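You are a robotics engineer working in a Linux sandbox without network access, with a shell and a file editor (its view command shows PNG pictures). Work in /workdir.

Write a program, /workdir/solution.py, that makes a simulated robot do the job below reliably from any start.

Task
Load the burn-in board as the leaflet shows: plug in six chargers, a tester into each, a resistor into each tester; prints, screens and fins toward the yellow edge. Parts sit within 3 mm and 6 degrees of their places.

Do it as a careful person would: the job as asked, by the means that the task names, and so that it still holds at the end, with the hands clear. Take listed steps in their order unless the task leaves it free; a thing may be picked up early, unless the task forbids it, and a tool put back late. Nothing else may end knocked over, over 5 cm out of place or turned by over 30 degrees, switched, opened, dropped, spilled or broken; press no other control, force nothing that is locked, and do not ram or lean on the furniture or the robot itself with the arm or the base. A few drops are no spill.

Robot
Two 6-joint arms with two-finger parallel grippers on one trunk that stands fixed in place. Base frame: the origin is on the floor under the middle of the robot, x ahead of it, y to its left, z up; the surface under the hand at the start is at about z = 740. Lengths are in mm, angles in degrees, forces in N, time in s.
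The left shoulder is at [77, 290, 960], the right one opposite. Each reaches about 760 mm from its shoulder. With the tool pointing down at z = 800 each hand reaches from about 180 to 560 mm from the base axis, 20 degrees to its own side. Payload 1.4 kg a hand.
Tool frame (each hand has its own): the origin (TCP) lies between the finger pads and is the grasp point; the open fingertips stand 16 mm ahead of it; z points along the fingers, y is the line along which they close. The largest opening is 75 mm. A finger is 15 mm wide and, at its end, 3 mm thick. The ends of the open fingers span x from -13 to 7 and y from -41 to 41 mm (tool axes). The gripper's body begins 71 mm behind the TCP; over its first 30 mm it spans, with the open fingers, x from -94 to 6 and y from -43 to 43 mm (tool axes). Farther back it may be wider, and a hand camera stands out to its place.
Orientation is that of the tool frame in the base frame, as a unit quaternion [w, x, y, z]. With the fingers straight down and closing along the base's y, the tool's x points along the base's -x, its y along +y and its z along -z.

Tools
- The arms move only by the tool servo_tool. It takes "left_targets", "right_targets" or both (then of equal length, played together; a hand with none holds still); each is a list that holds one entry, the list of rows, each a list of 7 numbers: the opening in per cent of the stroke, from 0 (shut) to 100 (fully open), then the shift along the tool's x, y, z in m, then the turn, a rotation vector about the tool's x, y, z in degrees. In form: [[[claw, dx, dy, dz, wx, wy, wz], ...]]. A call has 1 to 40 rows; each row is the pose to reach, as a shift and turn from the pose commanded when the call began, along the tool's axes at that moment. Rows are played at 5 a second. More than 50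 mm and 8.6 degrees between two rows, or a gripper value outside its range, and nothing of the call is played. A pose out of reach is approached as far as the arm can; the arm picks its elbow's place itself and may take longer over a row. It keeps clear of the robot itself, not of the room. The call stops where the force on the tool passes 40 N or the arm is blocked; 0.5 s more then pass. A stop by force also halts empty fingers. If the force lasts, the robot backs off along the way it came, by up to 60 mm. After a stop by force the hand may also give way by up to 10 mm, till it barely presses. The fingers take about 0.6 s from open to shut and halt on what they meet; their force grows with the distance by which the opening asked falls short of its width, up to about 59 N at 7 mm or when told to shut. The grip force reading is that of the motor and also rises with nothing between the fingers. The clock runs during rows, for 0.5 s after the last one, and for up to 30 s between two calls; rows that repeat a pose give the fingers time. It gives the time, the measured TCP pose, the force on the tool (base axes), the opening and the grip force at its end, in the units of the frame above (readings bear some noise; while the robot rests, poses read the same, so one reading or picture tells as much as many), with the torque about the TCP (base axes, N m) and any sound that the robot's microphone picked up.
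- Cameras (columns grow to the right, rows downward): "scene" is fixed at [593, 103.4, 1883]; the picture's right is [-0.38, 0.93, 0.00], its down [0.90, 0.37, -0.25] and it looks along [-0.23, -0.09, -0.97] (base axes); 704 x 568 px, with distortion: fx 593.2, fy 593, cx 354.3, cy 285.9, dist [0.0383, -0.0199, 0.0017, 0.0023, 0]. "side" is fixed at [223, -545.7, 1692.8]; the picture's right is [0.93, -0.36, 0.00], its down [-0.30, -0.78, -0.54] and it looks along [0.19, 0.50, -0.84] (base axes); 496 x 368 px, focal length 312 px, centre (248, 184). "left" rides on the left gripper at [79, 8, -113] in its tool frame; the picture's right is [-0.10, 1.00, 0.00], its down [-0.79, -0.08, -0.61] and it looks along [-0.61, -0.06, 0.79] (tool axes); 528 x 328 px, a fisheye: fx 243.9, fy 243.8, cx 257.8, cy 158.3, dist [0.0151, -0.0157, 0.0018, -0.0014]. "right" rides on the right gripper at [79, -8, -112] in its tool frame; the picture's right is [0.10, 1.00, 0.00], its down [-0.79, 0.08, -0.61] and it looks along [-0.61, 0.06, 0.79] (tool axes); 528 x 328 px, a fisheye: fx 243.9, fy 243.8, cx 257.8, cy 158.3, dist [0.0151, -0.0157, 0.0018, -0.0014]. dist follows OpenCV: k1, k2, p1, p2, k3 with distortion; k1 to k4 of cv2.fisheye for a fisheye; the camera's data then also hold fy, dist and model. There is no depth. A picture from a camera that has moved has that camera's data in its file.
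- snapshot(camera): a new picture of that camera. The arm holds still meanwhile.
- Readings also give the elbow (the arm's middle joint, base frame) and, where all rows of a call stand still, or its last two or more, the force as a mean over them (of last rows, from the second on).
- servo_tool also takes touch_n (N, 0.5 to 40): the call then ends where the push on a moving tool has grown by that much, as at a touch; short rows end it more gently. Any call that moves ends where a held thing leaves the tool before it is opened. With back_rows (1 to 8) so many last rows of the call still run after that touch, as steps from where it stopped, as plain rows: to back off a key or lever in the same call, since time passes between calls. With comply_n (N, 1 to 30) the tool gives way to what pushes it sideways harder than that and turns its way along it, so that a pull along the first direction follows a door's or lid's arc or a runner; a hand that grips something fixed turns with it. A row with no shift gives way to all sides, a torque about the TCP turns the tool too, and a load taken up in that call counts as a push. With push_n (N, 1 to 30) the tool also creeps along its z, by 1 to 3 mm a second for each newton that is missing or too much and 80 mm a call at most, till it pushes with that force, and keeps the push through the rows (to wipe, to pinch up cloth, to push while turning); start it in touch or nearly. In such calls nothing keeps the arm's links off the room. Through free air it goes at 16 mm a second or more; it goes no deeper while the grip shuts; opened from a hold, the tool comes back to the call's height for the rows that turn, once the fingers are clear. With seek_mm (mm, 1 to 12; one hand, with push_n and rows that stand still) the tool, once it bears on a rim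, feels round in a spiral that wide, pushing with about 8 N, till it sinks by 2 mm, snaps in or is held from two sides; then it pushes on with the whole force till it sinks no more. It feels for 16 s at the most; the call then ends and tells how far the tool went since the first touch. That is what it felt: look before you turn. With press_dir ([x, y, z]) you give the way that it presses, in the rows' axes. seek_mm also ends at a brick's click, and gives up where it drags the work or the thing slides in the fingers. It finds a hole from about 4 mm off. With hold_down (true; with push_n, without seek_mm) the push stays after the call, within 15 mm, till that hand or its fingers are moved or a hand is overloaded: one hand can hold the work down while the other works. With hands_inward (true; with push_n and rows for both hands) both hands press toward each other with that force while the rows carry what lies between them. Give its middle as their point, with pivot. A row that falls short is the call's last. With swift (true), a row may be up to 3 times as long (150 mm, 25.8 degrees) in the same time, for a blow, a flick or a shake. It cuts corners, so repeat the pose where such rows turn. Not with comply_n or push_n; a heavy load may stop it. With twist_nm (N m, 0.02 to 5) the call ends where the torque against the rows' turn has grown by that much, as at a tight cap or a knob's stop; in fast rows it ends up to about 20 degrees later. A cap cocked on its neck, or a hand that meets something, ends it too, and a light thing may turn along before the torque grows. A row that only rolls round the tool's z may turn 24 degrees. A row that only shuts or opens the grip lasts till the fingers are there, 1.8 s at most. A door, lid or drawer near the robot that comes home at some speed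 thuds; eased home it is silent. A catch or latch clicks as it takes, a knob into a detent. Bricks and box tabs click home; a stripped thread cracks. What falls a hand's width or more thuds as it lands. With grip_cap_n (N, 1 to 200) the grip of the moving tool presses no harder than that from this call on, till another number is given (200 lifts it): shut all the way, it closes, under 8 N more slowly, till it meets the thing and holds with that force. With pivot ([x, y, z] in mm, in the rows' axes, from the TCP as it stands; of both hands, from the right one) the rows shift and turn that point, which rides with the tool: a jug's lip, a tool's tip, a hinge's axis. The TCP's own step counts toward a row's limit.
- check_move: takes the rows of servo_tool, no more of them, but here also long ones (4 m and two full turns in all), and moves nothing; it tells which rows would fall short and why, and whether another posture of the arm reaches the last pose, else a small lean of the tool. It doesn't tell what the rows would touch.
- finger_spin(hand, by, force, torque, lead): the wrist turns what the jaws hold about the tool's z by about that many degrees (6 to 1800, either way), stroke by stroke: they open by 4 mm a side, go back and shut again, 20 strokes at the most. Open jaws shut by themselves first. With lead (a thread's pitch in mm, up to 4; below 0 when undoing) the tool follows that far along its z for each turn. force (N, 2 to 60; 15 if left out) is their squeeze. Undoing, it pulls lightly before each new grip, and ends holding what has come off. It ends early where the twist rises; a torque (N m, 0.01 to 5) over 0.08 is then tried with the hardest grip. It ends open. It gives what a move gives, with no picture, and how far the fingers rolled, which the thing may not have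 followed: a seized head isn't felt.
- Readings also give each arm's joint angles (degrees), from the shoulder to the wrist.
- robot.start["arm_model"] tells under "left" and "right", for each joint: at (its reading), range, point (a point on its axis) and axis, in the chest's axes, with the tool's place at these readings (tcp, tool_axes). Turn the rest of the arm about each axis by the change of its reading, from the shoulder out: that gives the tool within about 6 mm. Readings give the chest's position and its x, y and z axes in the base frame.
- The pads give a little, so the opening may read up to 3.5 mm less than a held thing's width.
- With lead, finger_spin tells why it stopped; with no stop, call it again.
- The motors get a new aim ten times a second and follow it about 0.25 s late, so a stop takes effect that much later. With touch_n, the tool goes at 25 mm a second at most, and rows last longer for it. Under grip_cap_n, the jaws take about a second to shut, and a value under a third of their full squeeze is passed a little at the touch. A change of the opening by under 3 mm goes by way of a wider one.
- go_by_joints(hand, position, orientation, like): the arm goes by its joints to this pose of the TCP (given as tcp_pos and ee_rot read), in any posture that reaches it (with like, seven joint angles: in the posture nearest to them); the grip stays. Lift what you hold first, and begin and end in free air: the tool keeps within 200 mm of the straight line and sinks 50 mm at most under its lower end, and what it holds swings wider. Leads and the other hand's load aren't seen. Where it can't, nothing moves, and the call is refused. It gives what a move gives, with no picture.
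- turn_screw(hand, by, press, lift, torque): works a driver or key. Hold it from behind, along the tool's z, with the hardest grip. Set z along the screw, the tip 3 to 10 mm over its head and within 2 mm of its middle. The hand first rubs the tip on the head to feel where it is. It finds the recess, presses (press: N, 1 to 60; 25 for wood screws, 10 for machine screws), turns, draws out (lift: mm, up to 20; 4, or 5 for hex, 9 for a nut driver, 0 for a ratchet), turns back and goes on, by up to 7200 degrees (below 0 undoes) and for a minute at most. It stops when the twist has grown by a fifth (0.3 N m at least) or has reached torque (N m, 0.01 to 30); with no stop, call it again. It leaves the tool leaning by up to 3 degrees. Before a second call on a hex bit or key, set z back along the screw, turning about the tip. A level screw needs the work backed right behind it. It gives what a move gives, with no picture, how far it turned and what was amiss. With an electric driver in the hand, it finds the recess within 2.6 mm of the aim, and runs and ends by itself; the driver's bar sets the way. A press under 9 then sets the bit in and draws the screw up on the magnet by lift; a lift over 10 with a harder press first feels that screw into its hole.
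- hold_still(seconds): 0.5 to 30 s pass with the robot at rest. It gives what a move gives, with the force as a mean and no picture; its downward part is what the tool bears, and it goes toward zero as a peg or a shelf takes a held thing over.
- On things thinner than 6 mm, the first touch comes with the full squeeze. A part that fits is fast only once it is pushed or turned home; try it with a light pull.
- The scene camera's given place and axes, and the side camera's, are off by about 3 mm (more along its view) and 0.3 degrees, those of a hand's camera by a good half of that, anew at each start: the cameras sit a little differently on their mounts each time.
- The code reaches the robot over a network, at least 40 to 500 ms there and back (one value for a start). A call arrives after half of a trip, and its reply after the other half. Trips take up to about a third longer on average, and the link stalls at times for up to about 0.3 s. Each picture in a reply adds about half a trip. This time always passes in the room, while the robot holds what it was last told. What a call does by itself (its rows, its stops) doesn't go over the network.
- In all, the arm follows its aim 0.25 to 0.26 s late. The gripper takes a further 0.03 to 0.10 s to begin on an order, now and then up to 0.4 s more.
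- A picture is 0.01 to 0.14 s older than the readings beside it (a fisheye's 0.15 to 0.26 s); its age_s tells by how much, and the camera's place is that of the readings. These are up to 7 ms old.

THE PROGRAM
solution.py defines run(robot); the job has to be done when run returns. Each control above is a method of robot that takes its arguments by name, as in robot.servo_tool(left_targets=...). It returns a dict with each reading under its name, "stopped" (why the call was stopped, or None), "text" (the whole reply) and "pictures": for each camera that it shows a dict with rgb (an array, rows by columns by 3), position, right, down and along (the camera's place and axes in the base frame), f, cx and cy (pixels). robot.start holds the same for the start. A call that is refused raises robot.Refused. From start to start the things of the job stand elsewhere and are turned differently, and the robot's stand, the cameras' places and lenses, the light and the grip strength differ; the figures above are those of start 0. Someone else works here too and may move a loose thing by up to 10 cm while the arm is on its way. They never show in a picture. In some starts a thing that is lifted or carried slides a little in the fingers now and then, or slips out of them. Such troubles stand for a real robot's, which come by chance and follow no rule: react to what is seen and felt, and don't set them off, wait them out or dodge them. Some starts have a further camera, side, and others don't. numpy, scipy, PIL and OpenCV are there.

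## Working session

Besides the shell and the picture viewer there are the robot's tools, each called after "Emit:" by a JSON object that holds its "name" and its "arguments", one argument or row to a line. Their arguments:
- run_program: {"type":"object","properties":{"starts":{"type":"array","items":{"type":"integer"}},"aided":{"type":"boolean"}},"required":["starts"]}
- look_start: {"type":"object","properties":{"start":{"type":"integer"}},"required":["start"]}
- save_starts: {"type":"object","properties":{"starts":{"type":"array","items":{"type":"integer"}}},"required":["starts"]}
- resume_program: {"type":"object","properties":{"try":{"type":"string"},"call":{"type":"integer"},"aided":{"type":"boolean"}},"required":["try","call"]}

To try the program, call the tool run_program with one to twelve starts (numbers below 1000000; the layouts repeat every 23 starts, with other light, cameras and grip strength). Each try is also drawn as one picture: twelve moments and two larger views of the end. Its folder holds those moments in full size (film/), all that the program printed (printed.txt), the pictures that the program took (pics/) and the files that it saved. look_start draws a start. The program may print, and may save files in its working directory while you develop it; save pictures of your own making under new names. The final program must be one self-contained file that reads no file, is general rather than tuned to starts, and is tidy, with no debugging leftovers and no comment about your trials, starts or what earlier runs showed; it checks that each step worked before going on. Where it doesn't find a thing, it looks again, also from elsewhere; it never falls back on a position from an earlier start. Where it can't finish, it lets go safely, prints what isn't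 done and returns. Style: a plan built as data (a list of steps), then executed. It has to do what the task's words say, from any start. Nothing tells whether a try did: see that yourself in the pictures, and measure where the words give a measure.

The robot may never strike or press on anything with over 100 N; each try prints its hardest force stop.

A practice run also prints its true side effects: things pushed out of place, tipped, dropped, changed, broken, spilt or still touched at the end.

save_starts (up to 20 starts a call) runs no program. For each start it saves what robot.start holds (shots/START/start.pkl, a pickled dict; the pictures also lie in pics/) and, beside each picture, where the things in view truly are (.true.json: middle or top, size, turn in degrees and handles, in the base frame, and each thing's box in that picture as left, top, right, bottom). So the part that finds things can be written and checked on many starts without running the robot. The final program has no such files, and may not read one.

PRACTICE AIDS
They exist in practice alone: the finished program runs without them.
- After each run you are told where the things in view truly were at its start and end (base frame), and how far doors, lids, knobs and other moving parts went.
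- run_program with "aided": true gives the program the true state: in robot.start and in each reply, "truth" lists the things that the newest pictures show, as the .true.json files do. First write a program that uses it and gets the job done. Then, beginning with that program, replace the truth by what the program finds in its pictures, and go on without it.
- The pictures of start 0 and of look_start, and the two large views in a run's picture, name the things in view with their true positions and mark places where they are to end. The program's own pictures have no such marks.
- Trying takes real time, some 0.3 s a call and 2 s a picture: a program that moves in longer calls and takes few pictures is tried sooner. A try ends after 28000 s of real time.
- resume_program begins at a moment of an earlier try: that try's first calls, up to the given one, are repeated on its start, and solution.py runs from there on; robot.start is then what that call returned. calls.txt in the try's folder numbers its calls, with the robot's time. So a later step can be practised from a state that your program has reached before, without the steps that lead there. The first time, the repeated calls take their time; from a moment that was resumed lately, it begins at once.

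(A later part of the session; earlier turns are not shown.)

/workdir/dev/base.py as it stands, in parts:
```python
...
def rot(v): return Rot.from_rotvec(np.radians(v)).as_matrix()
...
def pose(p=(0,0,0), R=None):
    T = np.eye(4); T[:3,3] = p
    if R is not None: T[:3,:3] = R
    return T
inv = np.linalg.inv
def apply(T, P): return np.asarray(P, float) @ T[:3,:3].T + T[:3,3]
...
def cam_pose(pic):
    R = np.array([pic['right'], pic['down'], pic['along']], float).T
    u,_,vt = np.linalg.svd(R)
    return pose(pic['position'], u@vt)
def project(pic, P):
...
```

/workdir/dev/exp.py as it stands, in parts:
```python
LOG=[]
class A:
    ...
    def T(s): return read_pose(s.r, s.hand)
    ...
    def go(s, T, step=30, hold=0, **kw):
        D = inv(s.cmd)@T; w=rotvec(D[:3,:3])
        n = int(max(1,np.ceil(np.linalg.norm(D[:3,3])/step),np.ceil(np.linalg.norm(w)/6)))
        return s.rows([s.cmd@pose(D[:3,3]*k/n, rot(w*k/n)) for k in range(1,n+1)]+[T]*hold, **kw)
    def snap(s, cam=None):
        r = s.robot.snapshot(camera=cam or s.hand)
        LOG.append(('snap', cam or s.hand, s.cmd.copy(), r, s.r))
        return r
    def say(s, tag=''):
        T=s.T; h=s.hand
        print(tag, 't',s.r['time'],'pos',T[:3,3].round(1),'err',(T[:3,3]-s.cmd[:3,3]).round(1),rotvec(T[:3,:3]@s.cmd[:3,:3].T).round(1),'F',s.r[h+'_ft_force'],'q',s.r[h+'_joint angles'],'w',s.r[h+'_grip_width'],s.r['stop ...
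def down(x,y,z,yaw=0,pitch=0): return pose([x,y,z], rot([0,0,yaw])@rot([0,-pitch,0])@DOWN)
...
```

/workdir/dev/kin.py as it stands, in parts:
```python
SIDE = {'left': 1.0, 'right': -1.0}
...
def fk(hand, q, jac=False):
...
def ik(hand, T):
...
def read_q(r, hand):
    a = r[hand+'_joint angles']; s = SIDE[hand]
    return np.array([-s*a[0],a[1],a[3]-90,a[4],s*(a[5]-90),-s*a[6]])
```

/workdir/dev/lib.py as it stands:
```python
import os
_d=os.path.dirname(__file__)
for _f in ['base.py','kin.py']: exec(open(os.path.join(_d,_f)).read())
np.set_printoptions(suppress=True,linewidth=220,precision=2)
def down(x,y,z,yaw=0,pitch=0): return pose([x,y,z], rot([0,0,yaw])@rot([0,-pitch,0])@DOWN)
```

```bash
cd /workdir; cat >> dev/exp.py <<'E'
def jump(a,T):
    x,y,z,w=Rot.from_matrix(T[:3,:3]).as_quat()
    a.r=a.robot.go_by_joints(hand=a.hand,position=list(map(float,T[:3,3])),orientation=[float(w),float(x),float(y),float(z)])
    a.cmd=T; LOG.append(('move',a.hand,T.copy(),a.r,{'jump':1}))
E
cat > dev/e2.py <<'E'
def main(robot):
    L,R = A(robot,'left'),A(robot,'right')
    jump(R,down(270,-450,980)); R.say(); print(R.r['text'][-300:])
    jump(L,down(270,450,980)); L.say()
    L.snap('scene'); L.snap('side')
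    print(robot.check_move(left_targets=[[[100,0,0,0,0,0,0],[100,0.01,0,0,0,0,0]]]))
    for p in [(420,370,900,-15,25),(430,365,850,-15,35),(420,330,830,10,40),(430,400,830,-45,40),(458,359,845,-15,25),(500,200,880,0,35),(590,145,850,0,35),(590,5,850,0,40),(505,0,835,0,30),(480,0,820,0,40),(480,40,820,-35,35),(507,49,835,-2,20),(560,0,900,0,60),(560,100,940,-10,55),(590,75,860,0,35)]:
        L.go(down(*p),hold=2); L.say(p); L.snap()
    q0=ik('left',L.cmd)
    for j in range(6):
        amp=[1.5,2.4,3,3,3,3][j]
        for k in [1,2,3,4,5,4,3,2,1,0,-1,-2,-3,-4,-5,-4,-3,-2,-1,0]:
            q=q0.copy(); q[j]+=amp*k/5
            L.go(fk('left',q),hold=1); L.snap()
    for c in [61,40,32,0]:
        L.claw=c; L.go(L.cmd,hold=3); L.snap()
    L.claw=100
    L.go(down(500,200,900,0,30)); L.go(down(270,450,980)); L.say()
    for p in [(400,-350,880,12,25),(400,-350,825,12,35),(427,-343,825,12,20),(410,-310,815,-20,40),(420,-400,815,50,40),(483,-331,825,12,30),(500,-250,870,0,30),(590,-200,850,0,30),(590,-65,850,0,35),(500,-151,830,-2,30),(480,-200,820,35,35),(500,-200,900,0,30)]:
        R.go(down(*p),hold=2); R.say(p); R.snap()
E
cat dev/base.py dev/kin.py dev/exp.py dev/e2.py > solution.py
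```

```text
(no output)
```

Emit:
{"name": "run_program", "arguments": {
  "starts": [0]
}}

```text
start 0: the program ran to its end; ended at 284 s after 309 calls; force stops 0; side effects: none; picture: runs/005_start0/film.png
truly, at the start (base frame, mm): new charger middle [476.0, 425.0, 780.0], turned -105.0 degrees; usb tester middle [507.0, 49.0, 771.0], turned -92.0 degrees; load resistor middle [415.0, -290.0, 771.0], turned -78.0 degrees; new charger middle [458.0, 359.0, 780.0], turned -105.0 degrees; usb tester middle [505.0, -1.0, 771.0], turned -92.0 degrees; load resistor middle [427.0, -343.0, 771.0], turned -78.0 degrees; new charger middle [441.0, 293.0, 780.0], turned -105.0 degrees; usb tester middle [504.0, -51.0, 771.0], turned -92.0 degrees; load resistor middle [439.0, -397.0, 771.0], turned -78.0 degrees; new charger middle [536.0, 409.0, 780.0], turned -105.0 degrees; usb tester middle [502.0, -101.0, 771.0], turned -92.0 degrees; load resistor middle [471.0, -277.0, 771.0], turned -78.0 degrees; new charger middle [518.0, 343.0, 780.0], turned -105.0 degrees; usb tester middle [500.0, -151.0, 771.0], turned -92.0 degrees; load resistor middle [483.0, -331.0, 771.0], turned -78.0 degrees; new charger middle [501.0, 277.0, 780.0], turned -105.0 degrees
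truly, at the end (base frame, mm): new charger middle [476.0, 426.0, 780.0], turned -104.0 degrees; usb tester middle [507.0, 49.0, 771.0], turned -92.0 degrees; load resistor middle [415.0, -290.0, 771.0], turned -76.0 degrees; new charger middle [458.0, 359.0, 780.0], turned -105.0 degrees; usb tester middle [505.0, 0.0, 771.0], turned -92.0 degrees; load resistor middle [427.0, -343.0, 771.0], turned -78.0 degrees; new charger middle [442.0, 294.0, 780.0], turned -106.0 degrees; usb tester middle [504.0, -51.0, 771.0], turned -92.0 degrees; load resistor middle [438.0, -397.0, 771.0], turned -81.0 degrees; new charger middle [536.0, 409.0, 780.0], turned -105.0 degrees; usb tester middle [501.0, -101.0, 771.0], turned -93.0 degrees; load resistor middle [471.0, -277.0, 771.0], turned -78.0 degrees; new charger middle [518.0, 343.0, 780.0], turned -105.0 degrees; usb tester middle [500.0, -151.0, 771.0], turned -92.0 degrees; load resistor middle [483.0, -331.0, 771.0], turned -78.0 degrees; new charger middle [501.0, 277.0, 780.0], turned -105.0 degrees
9] [-0.1 -0.6  1.3] F [9.0, -4.3, -1.2] q [25.0, 27.1, 0.0, 96.7, 1.7, 103.5, 9.4] w 75.0 None
(590, 75, 860, 0, 35) t 43.6 pos [591.6  74.9 866.9] err [ 1.6 -0.1  6.9] [-0.9 -0.9 -0.6] F [-11.7, 7.5, -1.0] q [25.3, 52.0, 0.0, 59.3, 34.9, 103.4, 20.8] w 75.0 None
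 t 250.5 pos [272.9 448.1 969.9] err [  2.9  -1.9 -10.1] [-0.3  0.3  1.5] F [0.9, -1.3, -4.2] q [-30.3, 5.8, 0.0, 100.8, 73.8, 89.8, -28.8] w 75.0 None
(400, -350, 880, 12, 25) t 253.1 pos [ 401.5 -356.2  889.1] err [ 1.5 -6.2  9.1] [-1.2 -0.5 -0.2] F [0.3, -1.6, 3.5] q [-10.7, 7.1, 0.0, 119.0, 30.0, 81.7, -21.0] w 75.0 None
(400, -350, 825, 12, 35) t 255.1 pos [ 402.1 -351.7  830.3] err [ 2.1 -1.7  5.3] [-1.2  0.1  0.4] F [1.1, 1.6, 3.8] q [-12.1, 9.0, 0.0, 135.9, 2.6, 77.3, -21.1] w 75.0 None
(427, -343, 825, 12, 20) t 257.4 pos [ 427.3 -343.1  827.9] err [ 0.3 -0.1  2.9] [ 0.8 -1.5  0.5] F [-8.6, 0.1, -0.4] q [-8.0, 21.0, 0.0, 116.0, 22.8, 82.1, -19.1] w 75.0 None
(410, -310, 815, -20, 40) t 260.5 pos [ 411.9 -309.4  813.4] err [ 1.9  0.6 -1.6] [0.8 0.6 0.9] F [6.5, -1.7, -0.9] q [2.5, 11.7, 0.0, 140.7, -9.6, 103.1, 17.5] w 75.0 None
(420, -400, 815, 50, 40) t 264.5 pos [ 418.3 -398.7  816.8] err [-1.7  1.3  1.8] [-1.1 -0.1 -0.4] F [-6.4, 5.5, 0.3] q [-26.0, 24.7, 0.0, 116.7, 26.4, 52.5, -71.7] w 75.0 None
(483, -331, 825, 12, 30) t 267.5 pos [ 477.4 -329.   828.2] err [-5.6  2.   3.2] [ 0.9 -0.4  0.9] F [-8.1, -1.3, 0.7] q [-6.4, 24.7, 0.0, 113.1, 13.3, 79.7, -16.5] w 75.0 None
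(500, -250, 870, 0, 30) t 269.9 pos [ 497.  -249.7  864. ] err [-3.   0.3 -6. ] [0.6 0.3 0.9] F [-5.3, -0.8, -3.4] q [6.9, 24.6, 0.0, 103.8, 22.0, 92.5, 5.6] w 75.0 None
(590, -200, 850, 0, 30) t 272.3 pos [ 589.6 -200.1  858. ] err [-0.4 -0.1  8. ] [ 0.9 -1.1  0.7] F [-13.4, -3.7, -0.3] q [11.3, 45.4, 0.0, 71.8, 32.0, 94.7, 9.6] w 75.0 None
(590, -65, 850, 0, 35) t 274.9 pos [590.7 -61.7 859.8] err [0.7 3.3 9.8] [ 1.  -0.7  1. ] F [-8.1, -5.3, 0.3] q [26.5, 53.9, 0.0, 57.4, 35.2, 103.7, 21.6] w 75.0 None
(500, -151, 830, -2, 30) t 277.5 pos [ 497.  -152.6  818.6] err [ -3.   -1.6 -11.4] [-1.4  1.5 -0.6] F [9.0, 5.1, -1.3] q [21.2, 35.3, 0.0, 97.7, 21.0, 102.3, 20.6] w 75.0 None
(480, -200, 820, 35, 35) t 280.5 pos [ 482.3 -206.8  813.5] err [ 2.3 -6.8 -6.5] [-2.1  0.5 -1.7] F [7.0, 0.6, -0.5] q [10.1, 27.5, 0.0, 114.0, 6.9, 78.6, -20.4] w 75.0 None
(500, -200, 900, 0, 30) t 283.3 pos [ 497.2 -202.2  887.5] err [ -2.8  -2.2 -12.5] [0.5 1.1 0.8] F [0.3, -0.7, -3.6] q [13.6, 25.2, 0.0, 96.9, 29.6, 95.7, 11.5] w 75.0 None
```

```bash
cd /workdir; sed -n 1,22p runs/005_start0/printed.txt | cut -c1-250; cat > dev/m.py <<'E'
from lib import *
LOG=pickle.load(open('runs/005_start0/log.pkl','rb'))
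S=[e for e in LOG if e[0]=='snap' and e[1] in SIDE]
im=lambda e: e[3]['pictures'][e[1]]['rgb'][::-1,::-1,::-1]
ims=[im(S[i]) for i in [1,3,4,6,7,8,9,10,13,-15,-13,-11,-10,-8,-5,-3]]
cv2.imwrite('tmp/a.png',np.vstack([np.hstack(ims[i:i+4]) for i in (0,4,8,12)]))
z=lambda i,x,y: cv2.resize(ims[i][y:y+130,x:x+160],None,fx=4,fy=4,interpolation=cv2.INTER_CUBIC)
E
python3 dev/m.py
```

```text
 t 1.6 pos [ 272.4 -447.8  978.7] err [ 2.4  2.2 -1.3] [ 0.8  0.8 -2.4] F [7.1, -3.0, 3.2] q [-30.4, 6.4, 0.0, 98.3, 76.4, 89.7, -28.1] w 75.0 None
3.0, 3.2]
right_wrist_torque: [0.05, 0.04, -0.09]
right_grip_width: 75.0
right_grasp_force: 0.2
right_joint angles: [-30.4, 6.4, 0.0, 98.3, 76.4, 89.7, -28.1]
right_elbow: [103.1, -325.1, 1222.0]
chest position: [0.1, 0.1, 960.2]
chest axes: [[1.0, -0.0001, 0.0], [0.0001, 1.0, 0.0], [0.0, 0.0, 1.0]]
 t 3.2 pos [276.5 454.1 977.3] err [ 6.5  4.1 -2.7] [ 0.8 -0.2  2.2] F [6.2, 2.5, 1.9] q [-30.6, 6.2, 0.0, 98.6, 74.5, 90.5, -28.4] w 75.0 None
{'stopped': None, 'text': 'every row is in reach', 'every row is in reach': '', 'pictures': {}}
(420, 370, 900, -15, 25) t 6.9 pos [419.3 376.4 909.6] err [-0.7  6.4  9.6] [ 1.4 -0.2  0.1] F [0.1, -0.1, 3.8] q [-13.6, 10.6, 0.0, 109.9, 36.7, 79.6, -26.7] w 75.0 None
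(430, 365, 850, -15, 35) t 8.9 pos [430.3 367.8 857. ] err [0.3 2.8 7. ] [ 1.5  0.1 -0.3] F [-0.2, -0.5, 2.4] q [-14.2, 11.5, 0.0, 125.1, 11.9, 74.8, -25.7] w 75.0 None
(420, 330, 830, 10, 40) t 11.5 pos [417.3 329.7 823.4] err [-2.7 -0.3 -6.6] [-0.5  2.  -1. ] F [5.8, 1.5, -1.2] q [-3.8, 10.6, 0.0, 138.5, -6.8, 93.1, 4.3] w 75.0 None
(430, 400, 830, -45, 40) t 15.1 pos [425.7 395.  833.3] err [-4.3 -5.   3.3] [-0.1  0.5  0.4] F [-8.0, -6.4, 2.4] q [-24.9, 22.2, 0.0, 116.3, 25.7, 53.1, -64.1] w 74.9 None
(458, 359, 845, -15, 25) t 17.9 pos [459.2 358.6 849.8] err [ 1.2 -0.4  4.8] [-0.6 -1.9 -0.9] F [-7.5, -0.5, 0.2] q [-10.7, 21.8, 0.0, 110.3, 23.4, 78.3, -23.9] w 75.0 None
(500, 200, 880, 0, 35) t 20.7 pos [491.9 200.  878.7] err [-8.1  0.  -1.3] [-0.2  1.3 -1.3] F [-6.1, 1.8, 0.5] q [14.7, 21.7, 0.0, 105.9, 19.4, 97.3, 11.4] w 75.0 None
(590, 145, 850, 0, 35) t 23.1 pos [591.1 145.4 859.6] err [1.1 0.4 9.6] [-1.  -1.4 -0.9] F [-12.1, 4.1, -0.8] q [17.9, 44.8, 0.0, 74.4, 25.5, 99.3, 14.4] w 75.0 None
(590, 5, 850, 0, 40) t 25.7 pos [590.    0.9 861.6] err [ 0.  -4.1 11.6] [-1.4 -0.7 -1.2] F [-15.6, 10.9, -1.3] q [32.9, 58.8, 0.0, 49.7, 34.7, 109.0, 25.8] w 75.0 None
(505, 0, 835, 0, 30) t 27.9 pos [508.3   4.3 822.5] err [  3.3   4.3 -12.5] [ 1.4 -0.   0. ] F [10.2, -7.4, -0.7] q [36.6, 52.3, 0.0, 66.6, 37.0, 108.4, 32.3] w 75.0 None
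(480, 0, 820, 0, 40) t 29.8 pos [474.    2.3 802.6] err [ -6.    2.3 -17.4] [ 1.2  2.8 -0.9] F [6.5, -5.0, -3.4] q [40.7, 44.0, 0.0, 89.2, 17.1, 113.6, 33.1] w 75.0 None
(480, 40, 820, -35, 35) t 32.6 pos [477.8  41.8 805.9] err [ -2.2   1.8 -14.1] [1.4 1.  1.2] F [8.2, -5.7, -3.1] q [31.7, 38.3, 0.0, 98.2, 10.2, 89.3, -2.1] w 75.0 None
```

View /workdir/tmp/a.png

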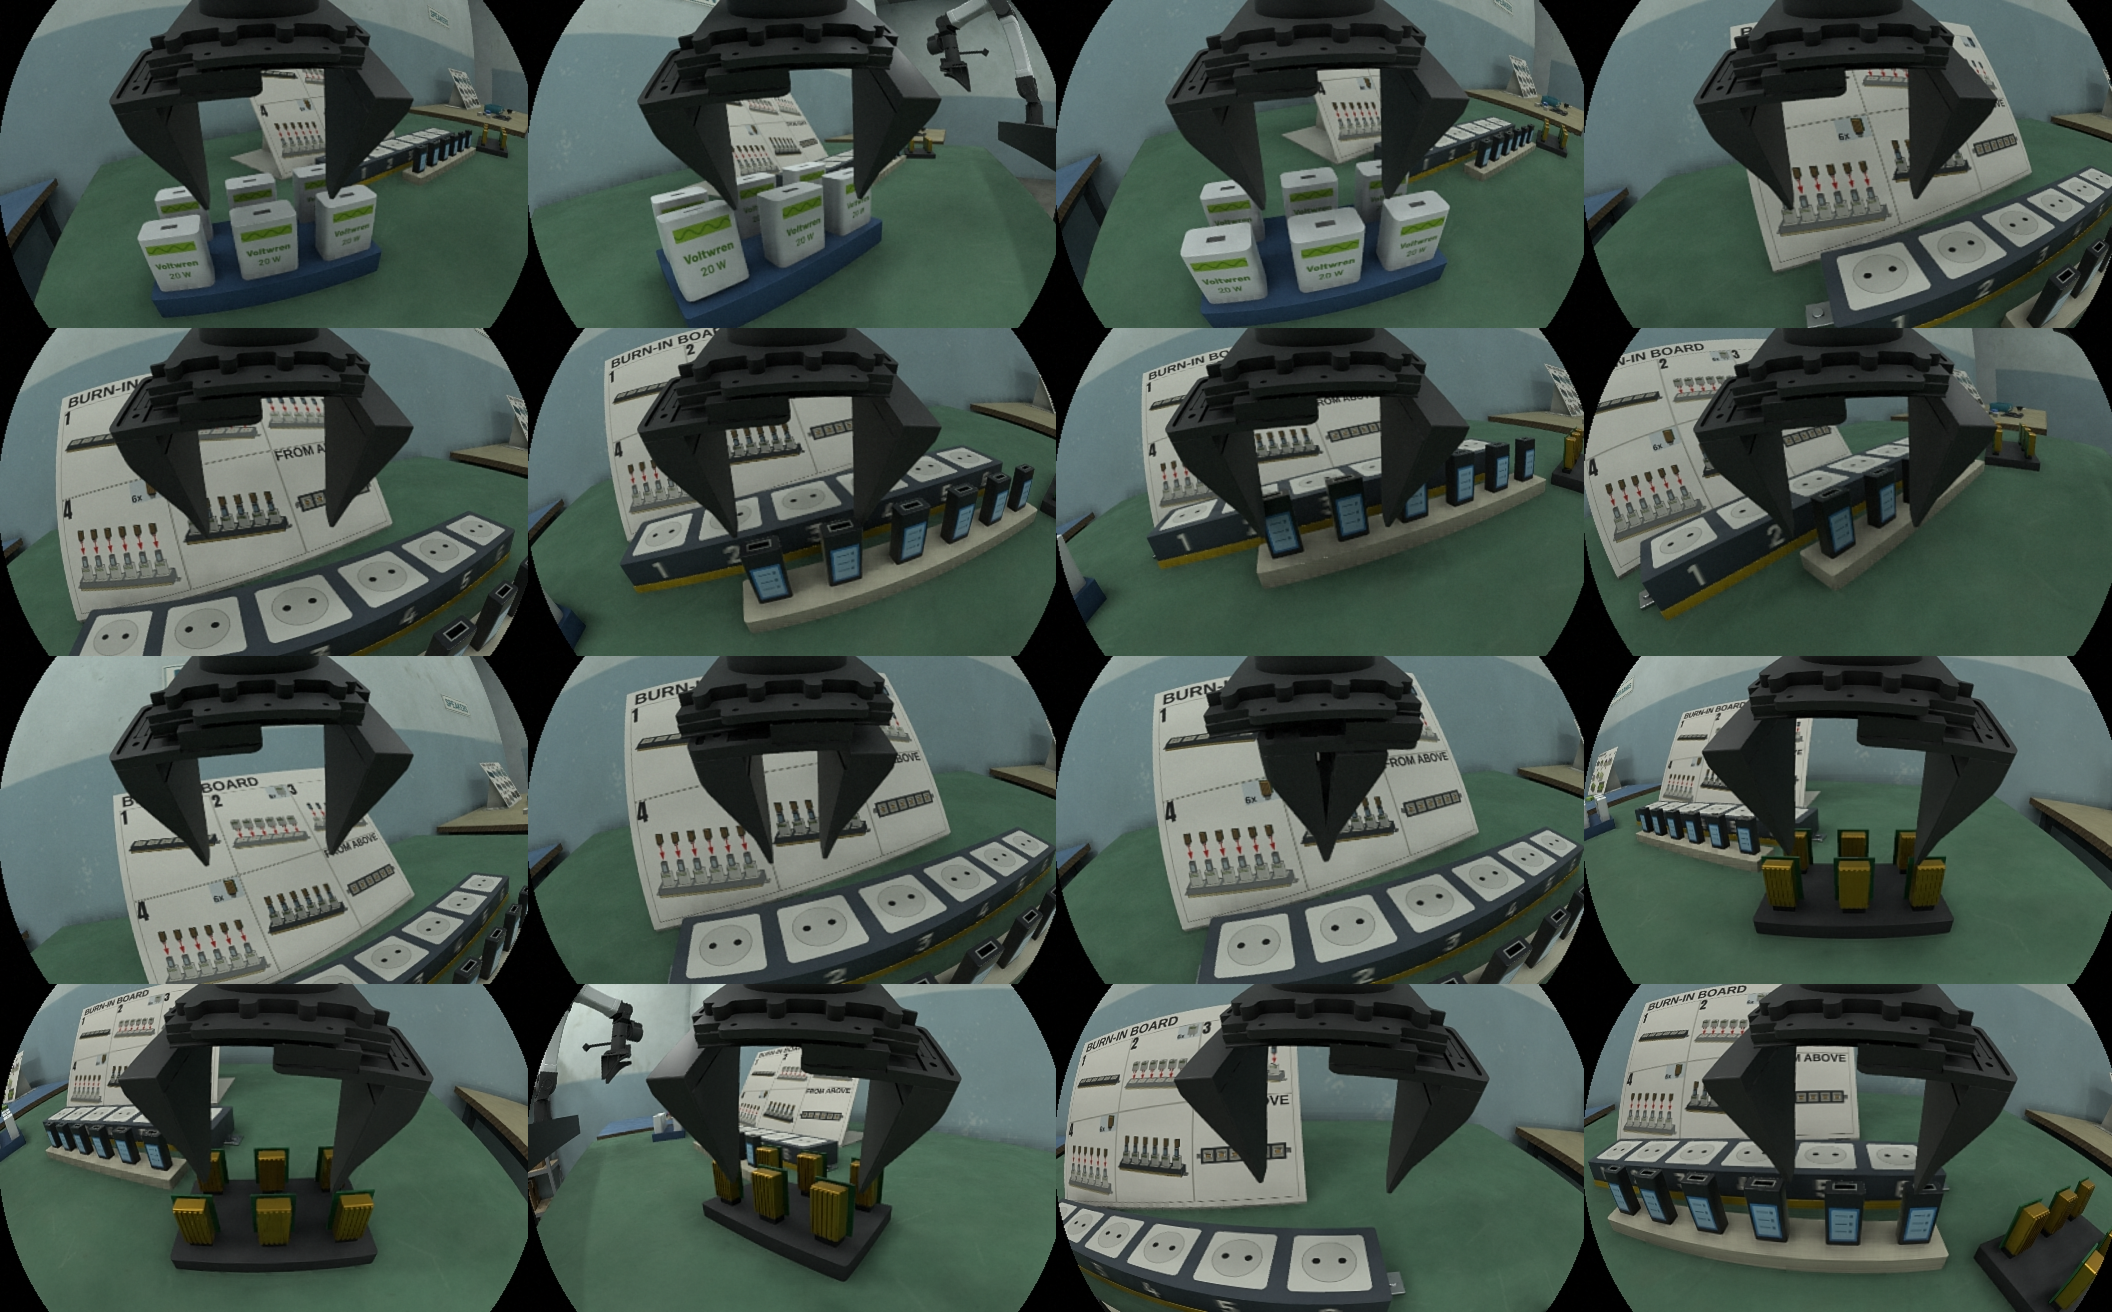

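```bash
cd /workdir; cat >> dev/m.py <<'E'
zz=[z(1,110,175),z(2,200,180),z(4,230,198),z(5,200,170),z(15,160,160),z(11,180,160),z(12,160,160),z(13,180,150),z(14,200,198)]
cv2.imwrite('tmp/a.png',(255*(np.vstack([np.hstack(zz[i:i+3]) for i in (0,3,6)])/255.)**.65).astype(np.uint8))
M=[e for e in LOG if e[0]=='move' and e[1]=='left'][16:136]
q0=ik('left',M[-1][2])
for j in range(6):
    print('joint',j+1)
    print(np.array([(ik('left',e[2])-q0)[j] for e in M[20*j:20*j+20]]))
    print(np.array([(read_q(e[3],'left')-q0)[j] for e in M[20*j:20*j+20]]))
    print('others at end',read_q(M[20*j+19][3],'left')-q0)
E
python3 dev/m.py
```

```text
joint 1
[ 0.3  0.6  0.9  1.2  1.5  1.2  0.9  0.6  0.3  0.  -0.3 -0.6 -0.9 -1.2 -1.5 -1.2 -0.9 -0.6 -0.3  0. ]
[ 0.35  0.55  0.65  0.65  1.15  1.05  0.95  0.75  0.75  0.45  0.15 -0.15 -0.45 -0.75 -1.15 -1.05 -0.95 -0.75 -0.75 -0.45]
others at end [-0.45 -1.16  0.44 -0.8  -0.72  0.29]
joint 2
[ 0.48  0.96  1.44  1.92  2.4   1.92  1.44  0.96  0.48  0.   -0.48 -0.96 -1.44 -1.92 -2.4  -1.92 -1.44 -0.96 -0.48  0.  ]
[-1.06 -0.96  0.14  0.24  0.34  0.44  0.34  0.34  0.34  0.34  0.34  0.24  0.24  0.14 -0.26 -0.26 -0.26 -0.16 -0.16 -0.26]
others at end [-0.15 -0.26  0.14 -0.1  -0.72  0.19]
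joint 3
[ 0.6  1.2  1.8  2.4  3.   2.4  1.8  1.2  0.6  0.  -0.6 -1.2 -1.8 -2.4 -3.  -2.4 -1.8 -1.2 -0.6  0. ]
[-0.06  0.74  1.64  1.84  2.94  2.94  2.54  2.14  0.74  0.84  0.54 -0.96 -0.96 -1.26 -2.16 -2.46 -2.46 -1.26 -1.36 -0.46]
others at end [-0.05 -0.16 -0.46 -0.   -0.62  0.29]
joint 4
[ 0.6  1.2  1.8  2.4  3.   2.4  1.8  1.2  0.6  0.  -0.6 -1.2 -1.8 -2.4 -3.  -2.4 -1.8 -1.2 -0.6  0. ]
[-0.  -0.   0.1  0.8  1.2  1.5  1.6  1.5  1.5  1.1  0.7 -0.  -0.2 -1.3 -1.5 -1.6 -1.6 -1.6 -1.5 -1. ]
others at end [-0.05 -0.16  0.44 -1.   -0.52  0.19]
joint 5
[ 0.6  1.2  1.8  2.4  3.   2.4  1.8  1.2  0.6  0.  -0.6 -1.2 -1.8 -2.4 -3.  -2.4 -1.8 -1.2 -0.6  0. ]
[-0.52 -0.02  0.38  0.98  1.88  1.88  1.88  1.78  1.68  1.38  0.98 -0.12 -0.32 -1.02 -1.62 -1.62 -1.52 -1.42 -1.32 -1.22]
others at end [-0.05 -0.06  0.24 -0.7  -1.22  0.19]
joint 6
[ 0.6  1.2  1.8  2.4  3.   2.4  1.8  1.2  0.6  0.  -0.6 -1.2 -1.8 -2.4 -3.  -2.4 -1.8 -1.2 -0.6  0. ]
[ 0.19  0.39  0.99  1.59  2.29  2.19  2.19  1.69  1.19  0.69  0.09 -0.51 -1.11 -1.71 -2.31 -2.21 -2.21 -2.11 -1.21 -0.71]
others at end [-0.05 -0.06  0.24 -0.7  -0.82 -0.71]
```

View /workdir/tmp/a.png

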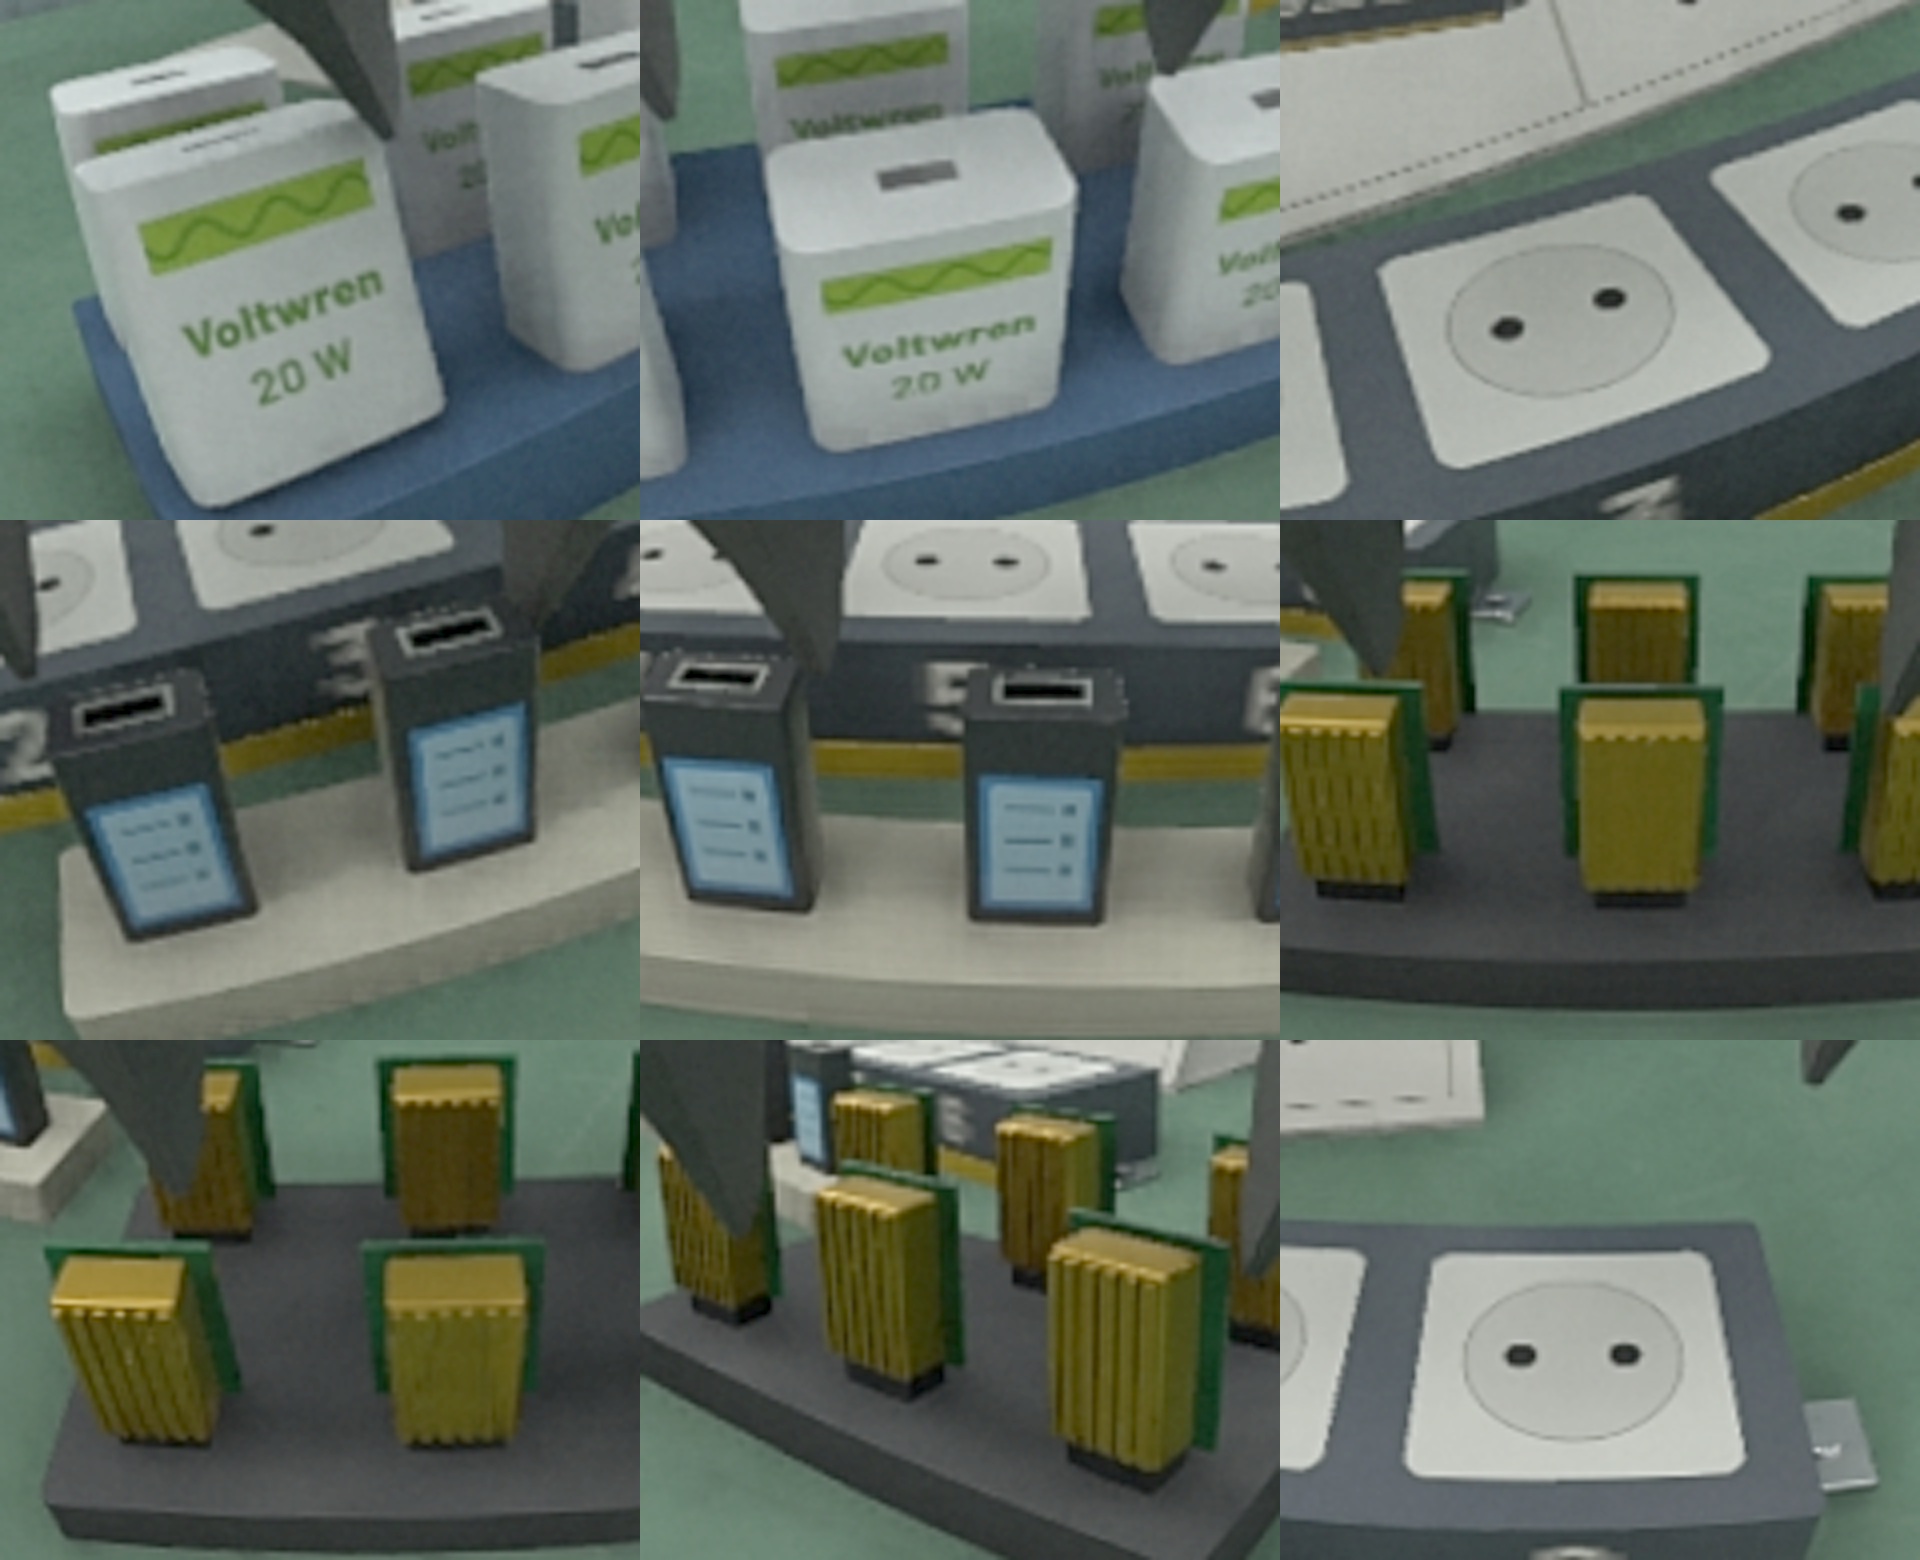

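```bash
cd /workdir; cat > dev/m2.py <<'E'
from lib import *
LOG=pickle.load(open('runs/005_start0/log.pkl','rb'))
p=[e for e in LOG if e[0]=='snap' and e[1]=='scene'][0][3]['pictures']['scene']
def rect(p,T,w,h,s,C=None):
    X,Y=np.meshgrid(np.arange(-w*s,w*s+1)/s,np.arange(-h*s,h*s+1)/s)
    uv=project(p,apply(inv(cam_pose(p) if C is None else C)@T,np.stack([-Y,-X,0*X],-1))).astype(np.float32)
    im=cv2.remap(p['rgb'][...,::-1].copy(),uv,None,cv2.INTER_CUBIC)
    im=(255*(im/255.)**.65).astype(np.uint8)
    im[::10*s,::s]=(0,0,255); im[::s,::10*s]=(0,0,255); im[h*s]=(0,255,255); im[:,w*s]=(0,255,255)
    return im
a=rect(p,pose([591.5,-28,780]),240,50,4)
b=rect(p,pose([503,-76,757],rot([0,0,-2])),240,30,4)
c=rect(p,pose([488.3,351,762],rot([0,0,-15])),120,70,4); d=rect(p,pose([455,-337,757],rot([0,0,12])),120,70,4)
cv2.imwrite('tmp/a.png',np.vstack([a,b,np.hstack([c,d[:,1:]])]))
E
python3 dev/m2.py
```

```text
(no output)
```

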